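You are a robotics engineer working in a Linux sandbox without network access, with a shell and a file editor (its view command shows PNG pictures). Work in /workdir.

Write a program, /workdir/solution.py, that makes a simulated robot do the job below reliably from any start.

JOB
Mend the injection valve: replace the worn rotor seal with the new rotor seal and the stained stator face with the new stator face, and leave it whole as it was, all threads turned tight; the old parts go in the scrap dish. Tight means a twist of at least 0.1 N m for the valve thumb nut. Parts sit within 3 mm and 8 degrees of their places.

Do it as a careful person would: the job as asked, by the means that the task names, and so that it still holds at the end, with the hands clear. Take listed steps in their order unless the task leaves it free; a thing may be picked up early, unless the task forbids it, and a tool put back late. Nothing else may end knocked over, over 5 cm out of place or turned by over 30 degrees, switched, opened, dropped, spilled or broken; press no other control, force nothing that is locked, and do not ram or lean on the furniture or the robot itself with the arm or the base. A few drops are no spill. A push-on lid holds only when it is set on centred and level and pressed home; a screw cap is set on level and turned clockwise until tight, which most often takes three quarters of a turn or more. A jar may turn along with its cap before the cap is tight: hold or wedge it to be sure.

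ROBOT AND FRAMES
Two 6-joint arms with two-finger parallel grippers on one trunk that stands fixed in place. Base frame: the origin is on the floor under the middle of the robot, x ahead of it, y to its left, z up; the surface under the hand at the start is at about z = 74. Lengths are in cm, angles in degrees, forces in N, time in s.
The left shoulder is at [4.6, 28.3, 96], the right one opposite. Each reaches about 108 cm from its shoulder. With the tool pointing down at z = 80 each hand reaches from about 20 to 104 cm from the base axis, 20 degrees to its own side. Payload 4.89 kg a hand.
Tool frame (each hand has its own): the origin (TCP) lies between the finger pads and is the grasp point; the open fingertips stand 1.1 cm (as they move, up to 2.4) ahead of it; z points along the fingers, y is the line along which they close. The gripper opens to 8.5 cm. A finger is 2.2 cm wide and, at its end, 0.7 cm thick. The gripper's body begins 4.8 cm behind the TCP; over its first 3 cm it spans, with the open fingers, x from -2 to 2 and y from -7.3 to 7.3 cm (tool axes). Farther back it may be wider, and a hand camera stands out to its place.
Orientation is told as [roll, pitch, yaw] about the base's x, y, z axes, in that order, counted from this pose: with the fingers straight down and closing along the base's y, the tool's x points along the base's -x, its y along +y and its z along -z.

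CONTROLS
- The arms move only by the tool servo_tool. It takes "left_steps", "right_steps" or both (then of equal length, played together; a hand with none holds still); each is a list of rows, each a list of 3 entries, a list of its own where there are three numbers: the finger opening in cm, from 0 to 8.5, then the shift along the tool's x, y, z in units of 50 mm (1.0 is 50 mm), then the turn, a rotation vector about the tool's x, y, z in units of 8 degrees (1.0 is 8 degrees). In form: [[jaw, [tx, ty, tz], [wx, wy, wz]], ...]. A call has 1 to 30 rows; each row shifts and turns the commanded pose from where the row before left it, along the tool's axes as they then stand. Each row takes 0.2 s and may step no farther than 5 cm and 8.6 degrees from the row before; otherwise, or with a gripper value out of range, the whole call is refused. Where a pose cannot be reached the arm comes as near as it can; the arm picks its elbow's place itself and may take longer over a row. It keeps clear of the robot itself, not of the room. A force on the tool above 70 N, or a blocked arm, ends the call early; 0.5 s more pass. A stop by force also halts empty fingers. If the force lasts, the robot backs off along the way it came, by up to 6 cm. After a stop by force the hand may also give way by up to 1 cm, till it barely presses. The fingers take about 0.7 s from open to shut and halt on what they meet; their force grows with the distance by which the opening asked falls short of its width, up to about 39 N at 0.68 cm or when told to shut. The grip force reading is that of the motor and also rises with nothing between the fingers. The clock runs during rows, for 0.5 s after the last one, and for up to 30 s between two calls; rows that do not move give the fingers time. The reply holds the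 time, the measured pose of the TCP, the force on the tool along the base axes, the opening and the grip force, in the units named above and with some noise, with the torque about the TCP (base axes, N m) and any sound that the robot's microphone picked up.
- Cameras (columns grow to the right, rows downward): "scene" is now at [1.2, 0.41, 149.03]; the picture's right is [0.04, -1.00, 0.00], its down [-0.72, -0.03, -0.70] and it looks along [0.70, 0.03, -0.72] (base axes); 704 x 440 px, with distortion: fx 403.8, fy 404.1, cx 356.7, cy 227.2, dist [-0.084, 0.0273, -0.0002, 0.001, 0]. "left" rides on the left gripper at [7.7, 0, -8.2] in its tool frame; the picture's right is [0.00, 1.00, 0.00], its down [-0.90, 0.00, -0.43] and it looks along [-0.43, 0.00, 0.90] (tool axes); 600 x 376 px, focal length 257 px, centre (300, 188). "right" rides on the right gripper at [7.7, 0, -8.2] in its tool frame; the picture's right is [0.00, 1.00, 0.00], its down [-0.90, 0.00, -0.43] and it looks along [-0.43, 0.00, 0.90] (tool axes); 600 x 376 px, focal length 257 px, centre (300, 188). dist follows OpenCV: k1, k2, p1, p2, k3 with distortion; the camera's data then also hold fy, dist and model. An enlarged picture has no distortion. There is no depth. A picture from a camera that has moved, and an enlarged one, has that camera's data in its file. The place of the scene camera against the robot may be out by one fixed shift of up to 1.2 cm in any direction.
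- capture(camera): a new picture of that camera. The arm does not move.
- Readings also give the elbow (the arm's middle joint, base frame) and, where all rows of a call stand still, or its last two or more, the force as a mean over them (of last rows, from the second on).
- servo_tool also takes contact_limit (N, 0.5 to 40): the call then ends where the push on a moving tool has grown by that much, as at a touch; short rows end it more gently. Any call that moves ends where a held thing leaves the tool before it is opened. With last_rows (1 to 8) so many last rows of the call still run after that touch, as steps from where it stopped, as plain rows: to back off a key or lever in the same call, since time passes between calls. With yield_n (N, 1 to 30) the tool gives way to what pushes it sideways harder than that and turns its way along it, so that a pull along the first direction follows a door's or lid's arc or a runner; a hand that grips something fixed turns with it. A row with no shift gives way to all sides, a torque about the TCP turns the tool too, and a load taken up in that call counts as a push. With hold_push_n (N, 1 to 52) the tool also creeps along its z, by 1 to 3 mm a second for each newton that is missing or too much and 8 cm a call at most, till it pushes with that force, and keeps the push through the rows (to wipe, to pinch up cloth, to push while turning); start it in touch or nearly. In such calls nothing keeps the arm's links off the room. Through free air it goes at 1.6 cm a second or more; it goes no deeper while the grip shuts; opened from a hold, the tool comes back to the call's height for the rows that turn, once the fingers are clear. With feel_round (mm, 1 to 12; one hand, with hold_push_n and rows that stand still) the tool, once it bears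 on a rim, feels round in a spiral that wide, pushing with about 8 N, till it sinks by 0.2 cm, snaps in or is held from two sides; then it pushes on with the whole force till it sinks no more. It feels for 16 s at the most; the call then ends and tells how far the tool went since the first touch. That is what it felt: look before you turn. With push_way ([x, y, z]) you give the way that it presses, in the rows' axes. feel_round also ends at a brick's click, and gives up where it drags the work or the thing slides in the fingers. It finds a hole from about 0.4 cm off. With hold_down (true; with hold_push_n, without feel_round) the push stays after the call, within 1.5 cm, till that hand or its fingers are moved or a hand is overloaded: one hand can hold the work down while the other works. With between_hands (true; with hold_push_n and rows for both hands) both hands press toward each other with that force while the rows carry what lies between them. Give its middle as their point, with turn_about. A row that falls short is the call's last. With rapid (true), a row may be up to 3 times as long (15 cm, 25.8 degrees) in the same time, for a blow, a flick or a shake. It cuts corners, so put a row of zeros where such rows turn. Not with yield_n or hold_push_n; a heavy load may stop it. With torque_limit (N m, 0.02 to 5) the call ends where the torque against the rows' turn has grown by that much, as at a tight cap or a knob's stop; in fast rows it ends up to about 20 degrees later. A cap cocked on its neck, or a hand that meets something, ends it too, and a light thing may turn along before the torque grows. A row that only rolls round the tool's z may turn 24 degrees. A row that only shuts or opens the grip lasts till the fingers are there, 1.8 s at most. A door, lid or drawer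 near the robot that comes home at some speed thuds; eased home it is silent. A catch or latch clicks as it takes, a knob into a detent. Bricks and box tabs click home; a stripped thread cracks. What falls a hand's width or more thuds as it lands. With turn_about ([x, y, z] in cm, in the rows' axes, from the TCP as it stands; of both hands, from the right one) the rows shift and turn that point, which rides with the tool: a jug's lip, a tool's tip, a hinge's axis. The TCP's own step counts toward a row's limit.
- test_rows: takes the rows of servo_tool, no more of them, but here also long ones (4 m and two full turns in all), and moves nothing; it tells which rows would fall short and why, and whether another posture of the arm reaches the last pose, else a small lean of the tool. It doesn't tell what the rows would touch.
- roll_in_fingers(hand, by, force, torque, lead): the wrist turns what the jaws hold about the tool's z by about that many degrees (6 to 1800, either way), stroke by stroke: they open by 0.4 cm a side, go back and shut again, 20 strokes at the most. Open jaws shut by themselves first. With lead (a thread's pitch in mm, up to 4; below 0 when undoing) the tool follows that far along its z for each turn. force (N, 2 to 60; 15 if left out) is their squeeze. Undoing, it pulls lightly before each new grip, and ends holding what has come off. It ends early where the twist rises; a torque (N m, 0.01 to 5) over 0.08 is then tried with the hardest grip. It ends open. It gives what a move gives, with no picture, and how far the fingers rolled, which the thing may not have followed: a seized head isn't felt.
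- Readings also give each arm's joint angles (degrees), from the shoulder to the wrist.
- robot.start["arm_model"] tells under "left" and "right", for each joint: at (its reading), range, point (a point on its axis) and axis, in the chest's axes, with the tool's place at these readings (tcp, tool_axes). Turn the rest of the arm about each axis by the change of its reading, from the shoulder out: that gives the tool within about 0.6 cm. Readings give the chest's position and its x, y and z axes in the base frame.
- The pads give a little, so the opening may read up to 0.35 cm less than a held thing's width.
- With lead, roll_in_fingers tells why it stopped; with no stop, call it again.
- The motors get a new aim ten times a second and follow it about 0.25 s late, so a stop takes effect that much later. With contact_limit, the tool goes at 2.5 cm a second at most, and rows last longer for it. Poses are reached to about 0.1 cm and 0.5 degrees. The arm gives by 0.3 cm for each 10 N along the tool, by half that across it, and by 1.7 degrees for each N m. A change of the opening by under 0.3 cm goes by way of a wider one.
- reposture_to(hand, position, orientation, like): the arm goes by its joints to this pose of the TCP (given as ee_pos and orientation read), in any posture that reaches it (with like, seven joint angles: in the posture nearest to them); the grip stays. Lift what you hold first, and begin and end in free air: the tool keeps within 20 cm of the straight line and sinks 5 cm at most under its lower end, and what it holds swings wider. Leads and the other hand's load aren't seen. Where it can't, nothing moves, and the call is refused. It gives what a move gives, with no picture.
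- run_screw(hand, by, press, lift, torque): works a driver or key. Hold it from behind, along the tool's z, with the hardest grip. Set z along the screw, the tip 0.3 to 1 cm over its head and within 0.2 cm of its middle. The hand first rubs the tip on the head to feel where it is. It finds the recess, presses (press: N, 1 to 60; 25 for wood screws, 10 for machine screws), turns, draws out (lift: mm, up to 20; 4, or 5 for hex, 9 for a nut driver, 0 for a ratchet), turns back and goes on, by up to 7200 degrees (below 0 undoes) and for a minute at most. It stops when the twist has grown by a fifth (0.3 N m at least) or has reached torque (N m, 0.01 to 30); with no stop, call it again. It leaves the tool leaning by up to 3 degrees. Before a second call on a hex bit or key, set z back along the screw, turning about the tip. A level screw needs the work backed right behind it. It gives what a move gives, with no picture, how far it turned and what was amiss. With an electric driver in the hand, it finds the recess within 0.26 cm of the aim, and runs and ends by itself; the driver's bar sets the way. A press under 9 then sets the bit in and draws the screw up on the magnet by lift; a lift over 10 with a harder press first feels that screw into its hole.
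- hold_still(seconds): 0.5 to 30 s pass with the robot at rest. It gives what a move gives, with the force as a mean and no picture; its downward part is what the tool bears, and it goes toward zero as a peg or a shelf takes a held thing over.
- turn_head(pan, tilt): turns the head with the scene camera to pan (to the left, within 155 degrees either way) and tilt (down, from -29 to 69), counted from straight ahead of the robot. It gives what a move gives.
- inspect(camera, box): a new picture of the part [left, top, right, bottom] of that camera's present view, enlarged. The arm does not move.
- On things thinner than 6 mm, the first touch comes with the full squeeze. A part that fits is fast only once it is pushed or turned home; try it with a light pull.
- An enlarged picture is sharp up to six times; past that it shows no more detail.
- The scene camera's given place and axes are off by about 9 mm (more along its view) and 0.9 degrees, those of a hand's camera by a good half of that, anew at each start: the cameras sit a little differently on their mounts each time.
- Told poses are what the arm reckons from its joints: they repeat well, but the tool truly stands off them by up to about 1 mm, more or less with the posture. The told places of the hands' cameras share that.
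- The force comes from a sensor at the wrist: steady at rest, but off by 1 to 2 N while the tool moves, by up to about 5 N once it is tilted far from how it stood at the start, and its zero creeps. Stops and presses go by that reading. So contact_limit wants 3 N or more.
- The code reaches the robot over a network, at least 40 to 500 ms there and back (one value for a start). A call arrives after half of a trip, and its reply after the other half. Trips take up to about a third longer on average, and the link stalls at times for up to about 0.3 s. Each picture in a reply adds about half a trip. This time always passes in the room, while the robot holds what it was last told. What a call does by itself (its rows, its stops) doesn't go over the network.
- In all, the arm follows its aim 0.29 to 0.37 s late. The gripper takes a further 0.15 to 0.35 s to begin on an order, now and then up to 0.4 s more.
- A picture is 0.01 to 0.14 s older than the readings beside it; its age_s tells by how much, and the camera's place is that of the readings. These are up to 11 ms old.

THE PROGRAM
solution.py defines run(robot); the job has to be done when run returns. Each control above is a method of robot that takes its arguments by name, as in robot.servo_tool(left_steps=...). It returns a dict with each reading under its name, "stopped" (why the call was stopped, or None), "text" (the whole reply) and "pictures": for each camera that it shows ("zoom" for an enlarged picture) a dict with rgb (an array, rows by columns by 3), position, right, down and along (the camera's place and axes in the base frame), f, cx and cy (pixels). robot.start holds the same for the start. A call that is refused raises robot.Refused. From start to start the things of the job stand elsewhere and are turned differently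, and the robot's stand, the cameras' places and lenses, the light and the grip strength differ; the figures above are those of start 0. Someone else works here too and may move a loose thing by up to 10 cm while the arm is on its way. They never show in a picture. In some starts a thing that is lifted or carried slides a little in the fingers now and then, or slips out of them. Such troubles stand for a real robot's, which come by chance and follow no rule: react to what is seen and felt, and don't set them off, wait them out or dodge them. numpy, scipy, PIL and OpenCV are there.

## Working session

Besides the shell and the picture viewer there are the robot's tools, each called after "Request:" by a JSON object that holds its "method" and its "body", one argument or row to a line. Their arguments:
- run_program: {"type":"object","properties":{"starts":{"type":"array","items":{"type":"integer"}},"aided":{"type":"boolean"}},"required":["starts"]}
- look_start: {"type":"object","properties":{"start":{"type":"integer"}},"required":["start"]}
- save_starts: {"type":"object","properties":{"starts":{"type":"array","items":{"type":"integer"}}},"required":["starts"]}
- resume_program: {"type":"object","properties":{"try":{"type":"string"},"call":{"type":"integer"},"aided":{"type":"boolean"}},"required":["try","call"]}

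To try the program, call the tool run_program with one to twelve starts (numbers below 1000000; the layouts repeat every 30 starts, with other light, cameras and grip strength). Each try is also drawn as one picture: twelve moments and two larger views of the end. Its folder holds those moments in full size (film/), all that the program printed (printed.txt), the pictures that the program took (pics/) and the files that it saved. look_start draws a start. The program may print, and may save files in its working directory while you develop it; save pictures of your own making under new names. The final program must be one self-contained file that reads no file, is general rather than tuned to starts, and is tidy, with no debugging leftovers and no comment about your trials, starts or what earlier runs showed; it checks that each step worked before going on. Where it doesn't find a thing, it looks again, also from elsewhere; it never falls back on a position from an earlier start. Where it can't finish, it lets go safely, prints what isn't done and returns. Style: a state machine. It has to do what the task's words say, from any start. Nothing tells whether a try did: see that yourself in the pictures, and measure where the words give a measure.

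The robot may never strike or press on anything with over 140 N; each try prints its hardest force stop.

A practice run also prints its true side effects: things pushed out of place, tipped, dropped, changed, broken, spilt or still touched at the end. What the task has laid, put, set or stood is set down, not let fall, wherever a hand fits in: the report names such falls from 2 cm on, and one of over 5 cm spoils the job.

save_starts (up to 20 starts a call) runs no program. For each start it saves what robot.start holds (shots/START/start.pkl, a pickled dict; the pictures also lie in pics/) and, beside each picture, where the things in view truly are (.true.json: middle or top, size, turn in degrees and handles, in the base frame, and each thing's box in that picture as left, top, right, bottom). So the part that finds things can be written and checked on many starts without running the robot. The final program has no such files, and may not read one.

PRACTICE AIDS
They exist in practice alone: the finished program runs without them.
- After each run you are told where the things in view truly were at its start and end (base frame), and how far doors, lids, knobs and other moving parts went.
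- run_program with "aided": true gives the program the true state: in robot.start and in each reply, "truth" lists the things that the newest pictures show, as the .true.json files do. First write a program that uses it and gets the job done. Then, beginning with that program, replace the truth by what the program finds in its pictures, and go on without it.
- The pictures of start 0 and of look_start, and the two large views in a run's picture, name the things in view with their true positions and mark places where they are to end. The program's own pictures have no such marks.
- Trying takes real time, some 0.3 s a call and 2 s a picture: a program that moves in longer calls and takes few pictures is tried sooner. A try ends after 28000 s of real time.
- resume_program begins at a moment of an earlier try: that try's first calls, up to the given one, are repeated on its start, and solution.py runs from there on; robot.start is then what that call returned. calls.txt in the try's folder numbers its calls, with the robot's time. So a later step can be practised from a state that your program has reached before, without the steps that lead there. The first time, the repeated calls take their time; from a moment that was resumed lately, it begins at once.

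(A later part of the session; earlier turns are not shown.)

```bash
cd /workdir && cat src/c_vision.py
```

```text
# ---------------------------------------------------------------- seeing

class View:
    """A picture with its camera; `fix` corrects the told mount (shift and turn in camera axes)."""

    def __init__(self, picture, fix=None):
        self.picture = picture
        self.image = picture["rgb"].astype(np.float32)
        self.focal = np.array([picture["f"], picture.get("fy", picture["f"])], float)
        self.middle = np.array([picture["cx"], picture["cy"]], float)
        self.dist = np.array(picture.get("dist", np.zeros(5)), float)
        self.correct(np.zeros(6) if fix is None else fix)

    def correct(self, fix):
        told = np.array([self.picture[k] for k in ("right", "down", "along")], float)
        self.eye = np.array(self.picture["position"], float) + fix[:3] @ told
        self.axes = Rotation.from_rotvec(fix[3:]).as_matrix() @ told

    def project(self, points):
        local = (points - self.eye) @ self.axes.T
        flat = local[..., :2] / np.maximum(local[..., 2:], 1e-3)
        if self.dist.any():
            r2 = np.minimum((flat ** 2).sum(-1, keepdims=True), 2.0)
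            flat = flat * (1 + r2 * (self.dist[0] + r2 * self.dist[1]))
        return flat * self.focal + self.middle

    def rays(self, pixels):
        flat = (np.asarray(pixels, float) - self.middle) / self.focal
        if self.dist.any():
            bent = flat
            for _ in range(5):
                r2 = (flat ** 2).sum(-1, keepdims=True)
                flat = bent / (1 + r2 * (self.dist[0] + r2 * self.dist[1]))
        return np.concatenate([flat, np.ones(flat.shape[:-1] + (1,))], -1) @ self.axes

    def on_level(self, pixels, z):
        rays = self.rays(pixels)
        return self.eye + rays * (z - self.eye[2]) / rays[..., 2:]

    def shows(self, points, margin=2):
        pixels = self.project(points)
        size = np.array(self.image.shape[1::-1])
        return ((pixels > margin) & (pixels < size - margin)).all(-1)

    def colours(self, points):
        """Colours at a two-dimensional array of points."""
        pixels = (self.project(points) - 0.5).astype(np.float32)
        return cv2.remap(self.image, pixels[..., 0], pixels[..., 1], cv2.INTER_LINEAR,
                         borderMode=cv2.BORDER_REPLICATE)

    def pixel_size(self, point):
        return float(np.linalg.norm(point - self.eye) / self.focal[0])

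    def flattened(self, plane, half, step):
        """The picture redrawn on the xy plane of a pose, and the point of each new pixel."""
        half = np.broadcast_to(half, 2)
        x, y = np.meshgrid(*(np.arange(-h, h + step / 2, step) for h in half))
        points = plane.place(np.stack([x, y, np.zeros_like(x)], -1))
        return self.colours(points), points


def tones(image):
    """Log R/G, log B/G and log G of each pixel."""
    logs = np.log(image + 2)
    return np.stack([logs[..., 0] - logs[..., 1], logs[..., 2] - logs[..., 1], logs[..., 1]], -1)


def is_blue(image):
    tone = tones(image)
    return (tone[..., 0] < -0.11) & (tone[..., 1] > 0.1) & (image[..., 2] > 25)


def is_red(image):
    return (tones(image)[..., 0] > 0.55) & (image[..., 0] > 1.7 * image[..., 2]) & (image[..., 0] > 35)


def likeness(view, image, shape):
    """How well, from 0 to 1, each pixel of an image taken from the view has the shape's colour."""
    blue = view.image[::4, ::4][is_blue(view.image[::4, ::4])]
    tone = tones(image) - [0, 0, np.log(np.median(blue[:, 1]) if len(blue) > 200 else 90.0)]
    return np.exp(-0.5 * (((tone - shape.colour) / shape.spread) ** 4).sum(-1)).astype(np.float32)


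def top_likeness(view, shape, pose):
    radii = shape.top_radius * np.linspace(0.45, 0.9, 6)
    points = pose.place(radii[:, None, None] * heading(np.arange(0, 360, 6.0)))
    return float(likeness(view, view.colours(points), shape).mean())


def disc_mean(image, radius):
    disc = cv2.getStructuringElement(cv2.MORPH_ELLIPSE, (2 * int(radius) + 1,) * 2).astype(np.float32)
    return cv2.filter2D(image, -1, disc / disc.sum())


def outline(view, mask, z):
    """Middle, direction of the long side and size of the rectangle round a mask, at height z."""
    hull = cv2.convexHull(cv2.findNonZero(mask.astype(np.uint8)))[:, 0] + 0.5
    middle, size, angle = cv2.minAreaRect(view.on_level(hull, z)[:, :2].astype(np.float32))
    angle += 90 * (size[0] < size[1])
    return upright(at_height(middle, z), angle % 180), np.array(sorted(size, reverse=True))


def patches(mask, least):
    """The connected patches of a mask with at least so many pixels, largest first."""
    mask = cv2.morphologyEx(mask.astype(np.uint8), cv2.MORPH_OPEN, np.ones((3, 3), np.uint8))
    _, labels, stats, _ = cv2.connectedComponentsWithStats(mask)
    areas = stats[1:, cv2.CC_STAT_AREA]
    return [labels == k + 1 for k in np.argsort(-areas) if areas[k] >= least]


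def edge_field(image):
    """Cosine and sine of twice the direction across the edge at each pixel; zero where there is none."""
    smooth = cv2.GaussianBlur(np.sqrt(image + 8), (0, 0), 1.0)
    gx = cv2.Sobel(smooth, cv2.CV_32F, 1, 0, scale=1 / 8)
    gy = cv2.Sobel(smooth, cv2.CV_32F, 0, 1, scale=1 / 8)
    power = (gx * gx + gy * gy).mean(2) + 0.09 ** 2
    return (gx * gx - gy * gy).mean(2) / power, (2 * gx * gy).mean(2) / power


def ring_scores(image, radius):
    """For each pixel, the share of a circle round it (radius in pixels) that lies on an edge."""
    cosine, sine = edge_field(image)
    n = int(radius + 3)
    x, y = np.meshgrid(np.arange(-n, n + 1.0), np.arange(-n, n + 1.0))
    ring = np.exp(-0.5 * ((np.hypot(x, y) - radius) / 0.8) ** 2)
    ring /= ring.sum()
    twice = 2 * np.arctan2(y, x)
    return cv2.filter2D(cosine, -1, ring * np.cos(twice)) + cv2.filter2D(sine, -1, ring * np.sin(twice))


def peaks(scores, spacing, count):
    scores = scores.copy()
    for _ in range(count):
        row, column = np.unravel_index(scores.argmax(), scores.shape)
        yield (row, column), float(scores[row, column])
        cv2.circle(scores, (int(column), int(row)), int(spacing), -9.0, -1)


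def read_spin(view, shape, pose):
    """The pose turned so that the shape's dark marks fall on dark places, and how dark they are."""
    if not shape.marks:
        return pose, 0.0
    angles = np.arange(0, 360, 2.0)
    radii = shape.mark_circle + shape.mark_size * np.linspace(-0.7, 0.7, 11)
    points = pose.place(radii[:, None, None] * heading(angles))
    light = shape.mark_shade * np.log(view.colours(points).mean(2) + 5)
    if shape.thin_marks:
        dark = np.minimum(light[0], light[-1]) - cv2.blur(light, (1, 3)).min(0)
    else:
        wide = np.tile(light.mean(0), (1, 3))
        dark = (cv2.morphologyEx(wide, cv2.MORPH_CLOSE, np.ones((1, 45), np.uint8)) - wide)[0, 180:360]
    dark = np.clip(dark, -0.1, 0.5)
    pattern = np.zeros(180)
    for mark in shape.marks:
        pattern[np.abs(wrap(angles - mark)) <= shape.mark_span / 2] = 1
    pattern = pattern / pattern.sum() - (1 - pattern) / (1 - pattern).sum()
    match = np.array([dark @ np.roll(pattern, k) for k in range(int(shape.period / 2))])
    k = int(match.argmax())
    before, after = match[k - 1], match[(k + 1) % len(match)]
    k += 0.5 * (after - before) / max(2 * match[k] - before - after, 1e-6)
    return Pose(pose.p, pose.R @ turn(UP, wrap(2 * k, shape.period))), float(match.max())


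def find_edges(view, shape, pose, reach):
    """Pixels of the edges nearest to the shape's circles, with the circle of each."""
    pixels, owners, asked = [], [], 0
    blur = max(view.pixel_size(pose.p), 0.012)
    for circle in shape.circles:
        x, y, z, radius, kind, _ = circle
        span = min(reach, 0.6 * radius) + blur
        offsets = np.linspace(-span, span, 33)
        count = int(np.clip(40 * np.sqrt(radius), 16, 72))
        outward = heading(np.arange(3 * count) * 120.0 / count)
        grid = [x, y, z] + outward[:, None] * (radius + offsets)[None, :, None]
        strip = view.colours(pose.place(grid)).reshape(count, 3, 33, 3).mean(1)
        strip = cv2.GaussianBlur(np.sqrt(strip + 8), (0, 0), sigmaX=blur * 16 / span, sigmaY=0.01)
        slope = np.gradient(strip, axis=1) * 16 / span * blur
        if kind == DARK_SPOT:
            strength = slope.mean(2)
        elif kind == DARK_ARCS:
            strength = np.gradient(slope.mean(2), axis=1) * 32 / span * blur
            strength[np.abs(wrap(np.arange(count) * 360 / count, shape.period)) > 0.4 * shape.mark_span] = 0
        else:
            strength = np.sqrt((slope ** 2).mean(2))
        crest = (strength[:, 1:-1] >= strength[:, :-2]) & (strength[:, 1:-1] > strength[:, 2:])
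        liked = crest * strength[:, 1:-1] * np.exp(-(offsets[1:-1] / span) ** 2)
        if kind == BEVEL and reach < 0.1:
            liked = (liked > np.maximum(0.25, 0.15 * liked.max(1, keepdims=True))) * (2 - offsets[1:-1] / span)
        best, rows = liked.argmax(1) + 1, np.arange(count)
        a, b, c = (strength[rows, best + k] for k in (-1, 0, 1))
        shift = offsets[best] + span / 16 * 0.5 * (c - a) / np.maximum(2 * b - a - c, 1e-6)
        points = pose.place([x, y, z] + outward[1::3] * (radius + shift)[:, None])
        good = (liked.max(1) > 0.13) & view.shows(points)
        pixels.append(view.project(points[good]))
        owners.append(np.tile(circle, (good.sum(), 1)))
        asked += count * (0.4 if kind == DARK_ARCS else 1)
    return np.concatenate(pixels), np.concatenate(owners), asked


def edge_misses(view, pixels, owners, pose):
    """How far each edge pixel lies from its circle, in the circle's plane."""
    eye, rays = (view.eye - pose.p) @ pose.R, view.rays(pixels) @ pose.R
    points = eye + rays * ((owners[:, 2] - eye[2]) / rays[:, 2])[:, None]
    return np.linalg.norm(points[:, :2] - owners[:, :2], axis=1) - owners[:, 3]


def nudged(pose, change):
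    return Pose(pose.p + change[:3], Rotation.from_rotvec(change[3:] / 3).as_matrix() @ pose.R)


def fit_shape(view, shape, pose, freedoms):
    """Fit the shape's circles to the picture, moving it along the given six-vectors only.

    Returns the pose and the share of its circles that was seen.
    """
    freedoms = np.array(freedoms, float)
    grain = max(0.6 * view.pixel_size(pose.p), 0.012)
    share = 0.0
    for reach in (0.25, 0.14, 0.07, 0.05):
        pixels, owners, asked = find_edges(view, shape, pose, reach)
        if len(pixels) < 12:
            return pose, 0.0

        def misses(x, start=pose):
            miss = edge_misses(view, pixels, owners, nudged(start, x @ freedoms))
            return np.concatenate([miss * owners[:, 5], 0.02 * x])

        fit = least_squares(misses, np.zeros(len(freedoms)), loss="cauchy",
                            f_scale=max(grain, reach / 6), max_nfev=25)
        pose = nudged(pose, fit.x @ freedoms)
        share = np.sum(np.abs(edge_misses(view, pixels, owners, pose)) < 2.5 * grain) / asked
    return pose, float(share)


SLIDE = np.eye(6)[[0, 1, 5]]
LEVEL = np.eye(6)[[0, 1, 2, 5]]
LOOSE = np.eye(6)


def spot(view, shape, guess, half, rises=(0.0,), freedoms=SLIDE):
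    """Search round a guessed pose, in its plane and at some rises over it, for the shape's top.

    Returns (pose, share seen, darkness of the marks) of the likeliest places, best first.
    """
    step = max(shape.top_radius / 30, 0.04, 0.8 * view.pixel_size(guess.p))
    border = int(shape.top_radius / step)
    found = []
    for rise in rises:
        plane = Pose(guess.p + rise * guess.R[:, 2], guess.R)
        image, points = view.flattened(plane, np.add(half, shape.top_radius), step)
        inner = np.s_[border:-border, border:-border]
        scores = ring_scores(image, shape.top_radius / step)[inner]
        scores[~view.shows(points[inner])] = -1
        for pixel, score in peaks(scores, 0.3 * border, 4):
            pose, dark = read_spin(view, shape, Pose(points[inner][pixel], guess.R))
            found.append((score + dark, pose))
    fits = []
    for _, pose in sorted(found, key=lambda item: -item[0])[:3]:
        pose, share = fit_shape(view, shape, pose, freedoms)
        turned, dark = read_spin(view, shape, pose)
        fits.append((turned if shape.thin_marks else pose, share, dark))
    return sorted(fits, key=lambda fit: -(fit[1] + fit[2]))


def shows_bore(view, shape, pose):
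    """Whether the middle of what is taken for the part's top is a dark hollow."""
    radii = shape.bore * np.array([0.4, 0.6, 0.8, 1.3, 1.4, 1.5])
    light = np.log(view.colours(pose.place(radii[:, None, None] * heading(np.arange(0, 360, 15.0)))).mean(2) + 5)
    log("  bore %.2f" % (light[3:].mean() - light[:3].mean()))  #DBG
    return light[3:].mean() - light[:3].mean() > 0.15


def upright_part(view, shape, guess, half, freedoms=SLIDE):
    """The pose of a part that stands upright near a guess, if its top is clearly seen; else None."""
    for pose, share, marks in spot(view, shape, guess, half, freedoms=freedoms):
        like = top_likeness(view, shape, pose)
        log("  look", np.round(pose.p, 2), "off", np.round(pose.p - guess.p, 2), "spin %.1f tilt %.1f share %.2f marks %.2f like %.2f" % (pose.spin, pose.tilt, share, marks, like))  #DBG
        if share > shape.least_share and like > 0.3 and marks >= shape.least_marks:
            return None if shows_bore(view, shape, pose) else pose
    return None


def nut_pair(view, z, allowed):
    """The pose midway between two brass spots of the thumb nuts' size and spacing, or None."""
    nuts = []
    for patch in patches(likeness(view, view.image, NUT) > 0.4, 25):
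        pixels = np.argwhere(patch)[:, ::-1] + 0.5
        point = view.on_level(pixels.mean(0), z)
        if 2.2 < len(pixels) * view.pixel_size(point) ** 2 < 6 and allowed(point):
            nuts.append(point)
    miss, pair = min(((abs(apart(*pair) - 2 * STUD_OFFSET), pair) for pair in combinations(nuts, 2)),
                     key=lambda item: item[0], default=(9.0, None))
    return upright(np.mean(pair, 0), bearing(pair[0] - pair[1]) % 180) if miss < 0.45 else None


def sightings(view, shape, area, half, allowed):
    """Rough places of a loose part within a level area, as (score, point), best first."""
    step = 0.14
    image, points = view.flattened(area, half, step)
    like = likeness(view, image, shape)
    radius = shape.radius / step
    inside = disc_mean(like, 0.9 * radius)
    around = (disc_mean(like, 2.2 * radius) * 2.2 ** 2 - disc_mean(like, 1.6 * radius) * 1.6 ** 2) / 2.28
    ring = ring_scores(image, shape.top_radius / step)
    scores = inside - 0.7 * np.clip(around, 0, 1) + ring * np.minimum(1, 3 * inside)
    scores[~(view.shows(points) & allowed(points))] = -1
    return [(score, points[pixel]) for pixel, score in peaks(scores, 2 * radius, 4) if score > 0.25]


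class Outlines:
    """Rates poses of a part by how well its outlines and its colour agree with one view."""

    RADIUS = 20         # of the part, in pixels of the picture as it is resized

    def __init__(self, view, shape, point):
        self.view, self.shape = view, shape
        self.scale = view.pixel_size(point) * self.RADIUS / shape.radius
        image = cv2.resize(view.image, None, fx=self.scale, fy=self.scale, interpolation=cv2.INTER_AREA)
        self.field = np.dstack([*edge_field(image), likeness(view, image, shape)])

    def rate(self, waists, axes, blur):
        shape = self.shape
        field = np.pad(cv2.GaussianBlur(self.field, (0, 0), blur), ((1, 1), (1, 1), (0, 0)))
        toward = self.view.eye - waists
        over = (toward * axes).sum(-1, keepdims=True)
        near = unit(toward - over * axes)
        angles = np.radians(np.arange(0, 361, 15))[:, None]
        ring = near[:, None] * np.cos(angles) + np.cross(axes, near)[:, None] * np.sin(angles)
        front = np.cos(angles[1:, 0] - angles[1] / 2) > 0

        def pixels(radius, rise, spokes):
            return self.view.project(waists[:, None] + rise * axes[:, None] + radius * spokes) * self.scale

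        def sample(at):
            at = (at + 0.5).astype(np.float32)
            return cv2.remap(field, at[..., 0], at[..., 1], cv2.INTER_LINEAR)

        def support(line, seen=True):
            dx, dy = np.moveaxis(np.diff(line, axis=1), -1, 0)
            found, length = sample((line[:, 1:] + line[:, :-1]) / 2), np.hypot(dx, dy) + 1e-6
            along = (found[..., 0] * (dy * dy - dx * dx) - found[..., 1] * 2 * dx * dy) / length
            return (seen * (along - 0.35 / np.sqrt(1 + blur ** 2) * length)).sum(1)

        top, foot = shape.waist, shape.waist - shape.height
        edges = (support(pixels(shape.radius, top, ring), front | (over > top))
                 + support(pixels(shape.radius, -top, ring), front | (over < -top)))
        for flank in (6, 18, 4, 20, 2, 22, 0) if shape.knurled else (6, 18):
            edges += support(pixels(shape.radius, np.linspace(-top, top, 5)[:, None], ring[:, [flank]]))
        if shape.bore:
            edges += support(pixels(shape.bore, foot, ring), over < foot)
        if shape.collar_height:
            edges += support(pixels(shape.collar_radius, foot, ring),
                             (front | (over < foot)) & (over < 0.3 * np.linalg.norm(toward[0])))
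        colour = sample(pixels(0.7 * shape.radius, top * np.sign(over)[:, None], ring))[..., 2].mean(1)
        if shape.collar_height:
            colour += 0.5 * sample(pixels(0.5 * shape.collar_radius, foot + 0.2, ring))[..., 2].mean(1) - 0.5
        return edges / (2 * np.pi * self.RADIUS) * np.sqrt(1 + blur ** 2) + 0.5 * colour


def find_lie(views, shape, point, levels, allowed):
    """The best rated pose of a part that lies anyhow near the point, on or over one of the levels.

    Many poses are tried; the best of each kind are varied, in ever smaller steps on ever sharper pictures.
    """
    judges = [Outlines(view, shape, point) for view in views]
    chance, count = np.random.default_rng(0), 30000
    axes = unit(chance.normal(size=(count, 3)))
    axes[::3] = UP * chance.choice([1, -1], (count // 3, 1))
    axes[1::3, 2] = 0
    axes = unit(axes)
    waists = point + chance.uniform(-3.5, 3.5, (count, 3))
    waists[:, 2] = chance.choice(levels, count) + shape.waist_height(axes[:, 2])
    for blur in (4.0, 4.0, 3.0, 3.0, 2.0, 2.0, 1.4, 1.4, 1.0, 0.7, 0.7, 0.5):
        ratings = np.mean([judge.rate(waists, axes, blur) for judge in judges], 0) - 9 * ~allowed(waists)
        order = np.argsort(-ratings)
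        kinds = np.round(np.hstack([1.5 * axes, waists / shape.radius]))[order]
        best = order[np.sort(np.unique(kinds, axis=0, return_index=True)[1])[:int(16 * blur)]]
        found = shape.lying(waists[order[0]], axes[order[0]]), float(ratings[order[0]])
        steps = chance.normal(size=(2, 100, len(best), 3)) * np.linspace(0, blur, 100)[:, None, None]
        waists = (waists[best] + 0.05 * shape.radius * steps[0]).reshape(-1, 3)
        axes = unit(axes[best] + 0.08 * steps[1]).reshape(-1, 3)
        waists[:, 2] = np.maximum(waists[:, 2], min(levels) + shape.waist_height(axes[:, 2]) - 0.1)
    return found


def lie_in(views, shape, point, levels, allowed):
    """The pose of a part near the point, upright or not, or None if the views do not show it."""
    pose, rating = find_lie(views, shape, point, levels, allowed)
    log("  lie", np.round(shape.waist_of(pose), 2), np.round(pose.R[:, 2], 2), "rating %.2f" % rating)  #DBG
    if rating < 0.75:
        return None
    if abs(pose.R[2, 2]) < np.cos(np.radians(12)):
        return pose
    waist = shape.waist_of(pose)
    level = min(levels, key=lambda z: abs(z + shape.waist_height(1.0) - waist[2]))
    if abs(level + shape.height / 2 - waist[2]) > 0.75:
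        level = waist[2] - shape.waist_height(1.0)
    for view in views:
        pose = upright_part(view, shape, upright(at_height(waist, level + shape.height)), 0.5)
        if pose:
            return pose
    return shape.lying(at_height(waist, level + shape.waist), -UP)


def calibrate(sights, shape, z):
    """The camera's true mount, the pose of a level shape at height z and the typical miss.

    Each sight is a view, the shape's pose in it, and the edges found there.
    """
    poses = [pose for _, pose, _, _ in sights]
    start = upright(at_height(np.mean([pose.p for pose in poses], 0), z), poses[0].spin)

    def misses(x):
        parts = [0.01 * x[:3], 1.0 * x[3:6]]
        for view, seen, pixels, owners in sights:
            view.correct(x[:6])
            half_turn = upright([0, 0, 0], shape.period * round((seen.spin - start.spin) / shape.period))
            parts.append(edge_misses(view, pixels, owners, nudged(start, x[6:] @ SLIDE) @ half_turn) * owners[:, 5])
        return np.concatenate(parts)

    x = np.zeros(9)
    for scale in (1.0, 0.1, 0.02):
        fit = least_squares(misses, x, loss="cauchy", f_scale=scale, x_scale=[1] * 3 + [0.05] * 3 + [1] * 3)
        x = fit.x
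    return x[:6], nudged(start, x[6:] @ SLIDE), float(np.median(np.abs(fit.fun)))
```

```bash
cd /workdir && cat src/d_arm.py src/e_room.py
```

```text
# ---------------------------------------------------------------- the arms

class Setback(Exception):
    """A step did not work. `remedy` is the state to go on with, if not the usual one."""

    def __init__(self, text, remedy=None):
        super().__init__(text)
        self.remedy = remedy


class Dropped(Setback):
    """The held part has left the fingers."""


class Hopeless(Exception):
    """The job cannot be finished."""


FINGERS_DOWN = np.diag([-1.0, 1.0, -1.0])
STILL = [0.0, 0.0, 0.0]
WRIST_RANGE = 160.0
OPEN = 8.5


def tool_down(point, yaw):
    return Pose(np.array(point, float), turn(UP, yaw) @ FINGERS_DOWN)


def tool_around(point, held, yaw, lean=0.0):
    """The tool pose that has `held` (tool axes) at the point. A positive lean lifts the camera's side."""
    turned = tool_down(point, yaw).R @ turn([0, 1, 0], lean)
    return Pose(point - turned @ held, turned)


def yaw_of(tool):
    return bearing(tool.R[:, 1]) - 90


def straightened(tool):
    return tool_down(tool.p, yaw_of(tool))


def raised(pose, height):
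    return Pose(pose.p + height * UP, pose.R)


def fingertip(opening):
    """How far the fingertips stand ahead of the TCP; they swing on links as they close."""
    return 5.715 * np.sqrt(1 - (opening / 11.43 - 0.092) ** 2) - 3.24


def between(a, b, share):
    lean = Rotation.from_matrix(a.R.T @ b.R).as_rotvec()
    return Pose(a.p + share * (b.p - a.p), a.R @ Rotation.from_rotvec(share * lean).as_matrix())


def angle_between(a, b):
    return float(np.degrees(Rotation.from_matrix(a.R.T @ b.R).magnitude()))


class Arm:
    """One arm with its gripper and hand camera."""

    def __init__(self, robot, side):
        self.robot, self.side, self.reading = robot, side, robot.start
        self.aim = self.tool            # the commanded pose, from which rows count
        self.jaw = OPEN
        self.load = None                # the part in the fingers
        self.load_width = 0.0
        self.fix = np.zeros(6)          # correction of the camera's mount
        self.valve = None               # the valve's pose as this arm reckons it
        self.lens = robot.start["pictures"][side]
        self.mount = self.tool.inverse() @ self.camera_of(self.lens)
        self.parked = False
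        self.read_model(robot.start)

    def read_model(self, start):
        model = start["arm_model"][self.side]
        chest = Pose(np.array(start["chest position"]), np.array(start["chest axes"]).T)
        points, tcp = chest.place(model["point"]), chest.place(model["tcp"])
        across = chest.R @ model["axis"][1]
        upper, fore, hand = (v - (v @ across) * across for v in
                             (points[3] - points[1], points[4] - points[3], tcp - points[4]))
        self.base = points[0]
        self.length = np.linalg.norm(upper) + np.linalg.norm(fore) - 0.4
        self.hand_ahead, self.hand_drop = np.hypot(*hand[:2]), -hand[2]
        self.offset = (tcp - self.base) @ heading(bearing(hand) + 90)

    def plane(self, point):
        """Direction of the arm's upright plane when the tool points down at this place."""
        return bearing(point - self.base) - np.degrees(np.arcsin(self.offset / apart(point, self.base)))

    def ceiling(self, point, turned=FINGERS_DOWN):
        """Greatest height that the TCP reaches here, with the tool so turned."""
        wrist = point - self.hand_drop * turned[:, 2]
        ahead = heading(self.plane(wrist))
        wrist = wrist - self.hand_ahead * unit(np.cross(turned[:, 2], np.cross(UP, ahead)))
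        out = (wrist - self.base) @ ahead
        return self.base[2] - (wrist - point)[2] + np.sqrt(self.length ** 2 - out ** 2) if out < self.length else 0.0

    def headroom(self, tool):
        """Greatest height at which the tool can go from its lean to straight down."""
        straight = straightened(tool)
        if angle_between(tool, straight) < 3:
            return self.ceiling(tool.p)
        return min(self.ceiling(tool.p, between(tool, straight, share).R) for share in np.linspace(0, 1, 5)) - 1

    def wrist(self, tool):
        return wrap(yaw_of(tool) - self.plane(tool.p))

    def reaches(self, tool):
        return tool.p[2] <= self.headroom(tool) and abs(self.wrist(tool)) <= WRIST_RANGE

    def within_reach(self, point):
        """The point, drawn toward the shoulder as far as needed."""
        point = np.array(point, float)
        while point[2] > self.ceiling(point):
            point -= 0.5 * heading(bearing(point - self.base))
        return point

    # readings

    def read(self, name):
        return np.array(self.reading[f"{self.side}_{name}"], float)

    @property
    def tool(self):
        turned = Rotation.from_euler("xyz", self.read("orientation"), degrees=True).as_matrix()
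        return Pose(self.read("ee_pos"), turned @ FINGERS_DOWN)

    @property
    def opening(self):
        return float(self.read("grip_width"))

    @property
    def force(self):
        return self.read("contact_force")

    def steady_twist(self):
        """The moment about the vertical, as a mean of some readings at rest."""
        twists = [self.read("moment")[2]]
        for _ in range(2):
            self.reading = self.robot.hold_still(seconds=0.5)
            twists.append(self.read("moment")[2])
        return float(np.mean(twists))

    # moving

    def play(self, rows, **limits):
        """Run rows; True if they were stopped early."""
        self.parked = False
        for first in range(0, len(rows), 30):
            self.reading = self.robot.servo_tool(**{f"{self.side}_steps": rows[first:first + 30]}, **limits)
            trace(self, rows[first:first + 30], limits)  #DBG
            stopped = self.reading["stopped"]
            if stopped or "out of reach" in self.reading["text"]:
                self.aim = self.tool
                stopped = stopped or "out of reach"
            if self.load and self.opening < self.load_width - 0.9:
                self.aim = self.tool
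                raise Dropped(f"the {self.load.name} slipped out")
            if stopped:
                return True
        return False

    def can_pass(self, goals):
        """Whether the arm can go through these poses from where it is; nothing moves."""
        aim = self.aim
        rows = [row for goal in goals for row in self.rows_to(goal, 40.0, 30.0)]
        self.aim = aim
        reply = self.robot.test_rows(**{f"{self.side}_steps": rows})
        log("  test_rows", len(rows), reply["text"][:120])  #DBG
        return "every row is in reach" in reply["text"]

    def rows_to(self, goal, step, turn_step=8.3):
        start = self.aim
        swing = self.wrist(goal) + self.plane(goal.p) - self.wrist(start) - self.plane(start.p)
        unswung = Pose(goal.p, turn(UP, -swing) @ goal.R)
        count = int(max(np.linalg.norm(goal.p - start.p) / step,
                        (abs(swing) + angle_between(start, unswung)) / turn_step)) + 1
        rows = []
        for k in range(1, count + 1):
            pose = between(start, unswung, k / count)
            pose.R = turn(UP, swing * k / count) @ pose.R
            change = self.aim.inverse() @ pose
            rows.append([self.jaw, list(change.p / 5),
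                         list(Rotation.from_matrix(change.R).as_rotvec(degrees=True) / 8)])
            self.aim = pose
        return rows

    def roll_rows(self, degrees, step=23.5):
        """Rows that roll the tool about its z; seen from above, positive is clockwise."""
        count = int(abs(degrees) / step) + 1
        self.aim = Pose(self.aim.p, self.aim.R @ turn(UP, degrees))
        return [[self.jaw, STILL, [0.0, 0.0, degrees / count / 8]]] * count

    def jaw_rows(self, opening, count=1):
        self.jaw = float(np.clip(opening, 0, OPEN))
        return [[self.jaw, STILL, STILL]] * count

    def move(self, goal, step=3.0):
        """A straight move through free air."""
        if self.play(self.rows_to(goal, step)):
            raise Setback(f"the {self.side} arm was stopped: {self.reading['stopped'] or 'out of reach'}")
        far = np.linalg.norm(self.tool.p - self.aim.p) > 0.4 or angle_between(self.tool, self.aim) > 1.5
        self.aim = between(self.aim, self.tool, 0.7 if far else 0.25)

    def feel(self, goal, limit, step=0.5):
        """A straight move that ends at a touch; True if it touched."""
        return self.play(self.rows_to(goal, step), contact_limit=limit)

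    def settle(self, goal, tolerance=0.04):
        """Come to the pose as exactly as the arm can."""
        self.move(goal, 1.5)
        for _ in range(5):
            if apart(self.tool.p, goal.p) < tolerance and angle_between(self.tool, goal) < 0.5:
                break
            self.aim = between(self.aim, self.tool, 0.4)
            self.move(goal)

    def rise_to(self, height, step=3.0):
        """Straight up to a height, or as far as the arm reaches; a leaning tool is set straight there."""
        for _ in range(2):
            way = min(height, self.headroom(self.aim)) - self.aim.p[2]
            if way > 0.3:
                self.move(raised(self.aim, way), step)
            if self.aim.tilt > 175:
                break
            self.move(straightened(self.aim))

    def travel(self, goal, height, opening=None):
        """Up to a safe height, across, and down to the goal."""
        self.rise_to(height)
        if opening is not None:
            self.jaw = float(min(opening, OPEN))
        over = tool_down(at_height(goal.p, max(goal.p[2], min(height, self.ceiling(goal.p)))), yaw_of(goal))
        swing = self.wrist(over) - self.wrist(self.aim)
        spare = abs(swing) - 8 * apart(self.aim.p, over.p) / 3
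        if spare > 20 and not self.load:
            self.play(self.roll_rows(-np.sign(swing) * spare))
        self.move(over)
        if goal.tilt < 175:
            over = Pose(at_height(over.p, min(over.p[2], self.headroom(goal))), over.R)
            self.move(over)
            self.move(Pose(over.p, goal.R))
        if over.p[2] - goal.p[2] > 0.05:
            self.move(goal)

    def set_jaw(self, opening):
        self.play(self.jaw_rows(opening))

    def let_go(self, slack=1.0):
        opening = self.opening + slack
        self.load = None
        self.set_jaw(opening)

    # looking

    @staticmethod
    def camera_of(picture):
        return Pose(np.array(picture["position"], float),
                    np.array([picture[k] for k in ("right", "down", "along")], float).T)

    def capture(self):
        return View(pictured(self.robot.capture(camera=self.side))["pictures"][self.side], self.fix)

    def zoom(self, point, half):
        """An enlarged view of the surroundings of a point."""
        camera = self.tool @ self.mount
        now = dict(self.lens, position=camera.p, **dict(zip(("right", "down", "along"), camera.R.T)))
        return enlarged(self.robot, self.side, View(now, self.fix), point, half, self.fix)

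    def tool_in(self, view):
        return self.camera_of(view.picture) @ self.mount.inverse()


def enlarged(robot, camera, whole, point, half, fix=None):
    """Enlarge the part of a camera's whole view that shows a disc round the point."""
    pixels = whole.project(point + half * heading(np.arange(0, 360, 30.0)))
    size = np.array(whole.image.shape[1::-1], float)
    low, high = pixels.min(0), pixels.max(0)
    extent = size * np.clip(((high - low) / size).max(), 0.2, 1.0)
    corner = np.clip((low + high - extent) / 2, 0, size - extent)
    box = [int(v) for v in (*corner, *(corner + extent))]
    return View(pictured(robot.inspect(camera=camera, box=box))["pictures"]["zoom"], fix)


# ---------------------------------------------------------------- room to move

ROOMY = 1.2


@dataclass
class Block:
    """An upright obstacle: a rectangle with rounded corners (a disc if it has no size) and its top."""
    pose: Pose
    top: float
    half: tuple = (0.0, 0.0)
    rounding: float = 0.0

    def level_distance(self, points):
        outside = np.abs(((points - self.pose.p) @ self.pose.R)[..., :2]) - self.half
        return (np.linalg.norm(np.maximum(outside, 0), axis=-1) + np.minimum(outside.max(-1), 0)
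                - self.rounding)

    def distance(self, points):
        """Distance to it; room overhead counts three times, since heights are well known."""
        return np.maximum(self.level_distance(points), 3 * (points[..., 2] - self.top))


def walls(pose, size, thickness, top):
    x, y = (np.array(size) - thickness) / 2
    return ([Block(pose @ upright([s * x, 0, 0]), top, (thickness / 2, y)) for s in (-1, 1)]
            + [Block(pose @ upright([0, s * y, 0]), top, (x, thickness / 2)) for s in (-1, 1)])


def hand_points(opening):
    """Points on the underside of the hand, in the tool's frame."""
    tip, inner = fingertip(opening), opening / 2
    boxes = [(-1.1, 1.1, inner, inner + 0.75, tip),                 # pads
             (-1.1, 1.1, inner, inner + 1.3, tip - 0.5),            # fingers
             (-1.9, 1.9, inner, inner + 3.1, tip - 3.4),            # links
             (-1.5, 1.5, inner, inner / 2 + 5.0, tip - 4.2),
             (-1.5, 1.5, inner, 7.0, -5.0),
             (-2.0, 2.0, 0.0, 4.2, -4.6),                           # palm
             (-3.8, 3.8, 0.0, 3.8, -8.2),                           # body
             (-5.6, -3.5, 0.0, 1.8, -7.5),                          # plug
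             (3.8, 9.6, 0.0, 1.5, -6.6)]                            # camera
    return np.array([(x, side * y, z) for x0, x1, y0, y1, z in boxes for side in (-1, 1)
                     for x in np.linspace(x0, x1, int((x1 - x0) / 0.5) + 2)
                     for y in np.linspace(y0, y1, int(abs(y1 - y0) / 0.5) + 2)])


WRIST_POINTS = np.array([radius * heading(angle) - behind * UP for angle in range(0, 360, 30)
                         for behind, radius in ((11, 4.5), (14, 4.5), (17, 4.5), (20, 4.5), (23, 6), (26, 7), (30, 7))])


def clearance(tool, hand, blocks):
    """The least room round the hand's points and the wrist at this pose, counted up to ROOMY."""
    points = tool.place(np.vstack([hand, WRIST_POINTS]))
    extent = np.linalg.norm((points - tool.p)[:, :2], axis=1).max() + ROOMY
    return min([ROOMY] + [float(block.distance(points).min()) for block in blocks
                          if block.level_distance(tool.p) < extent])
```

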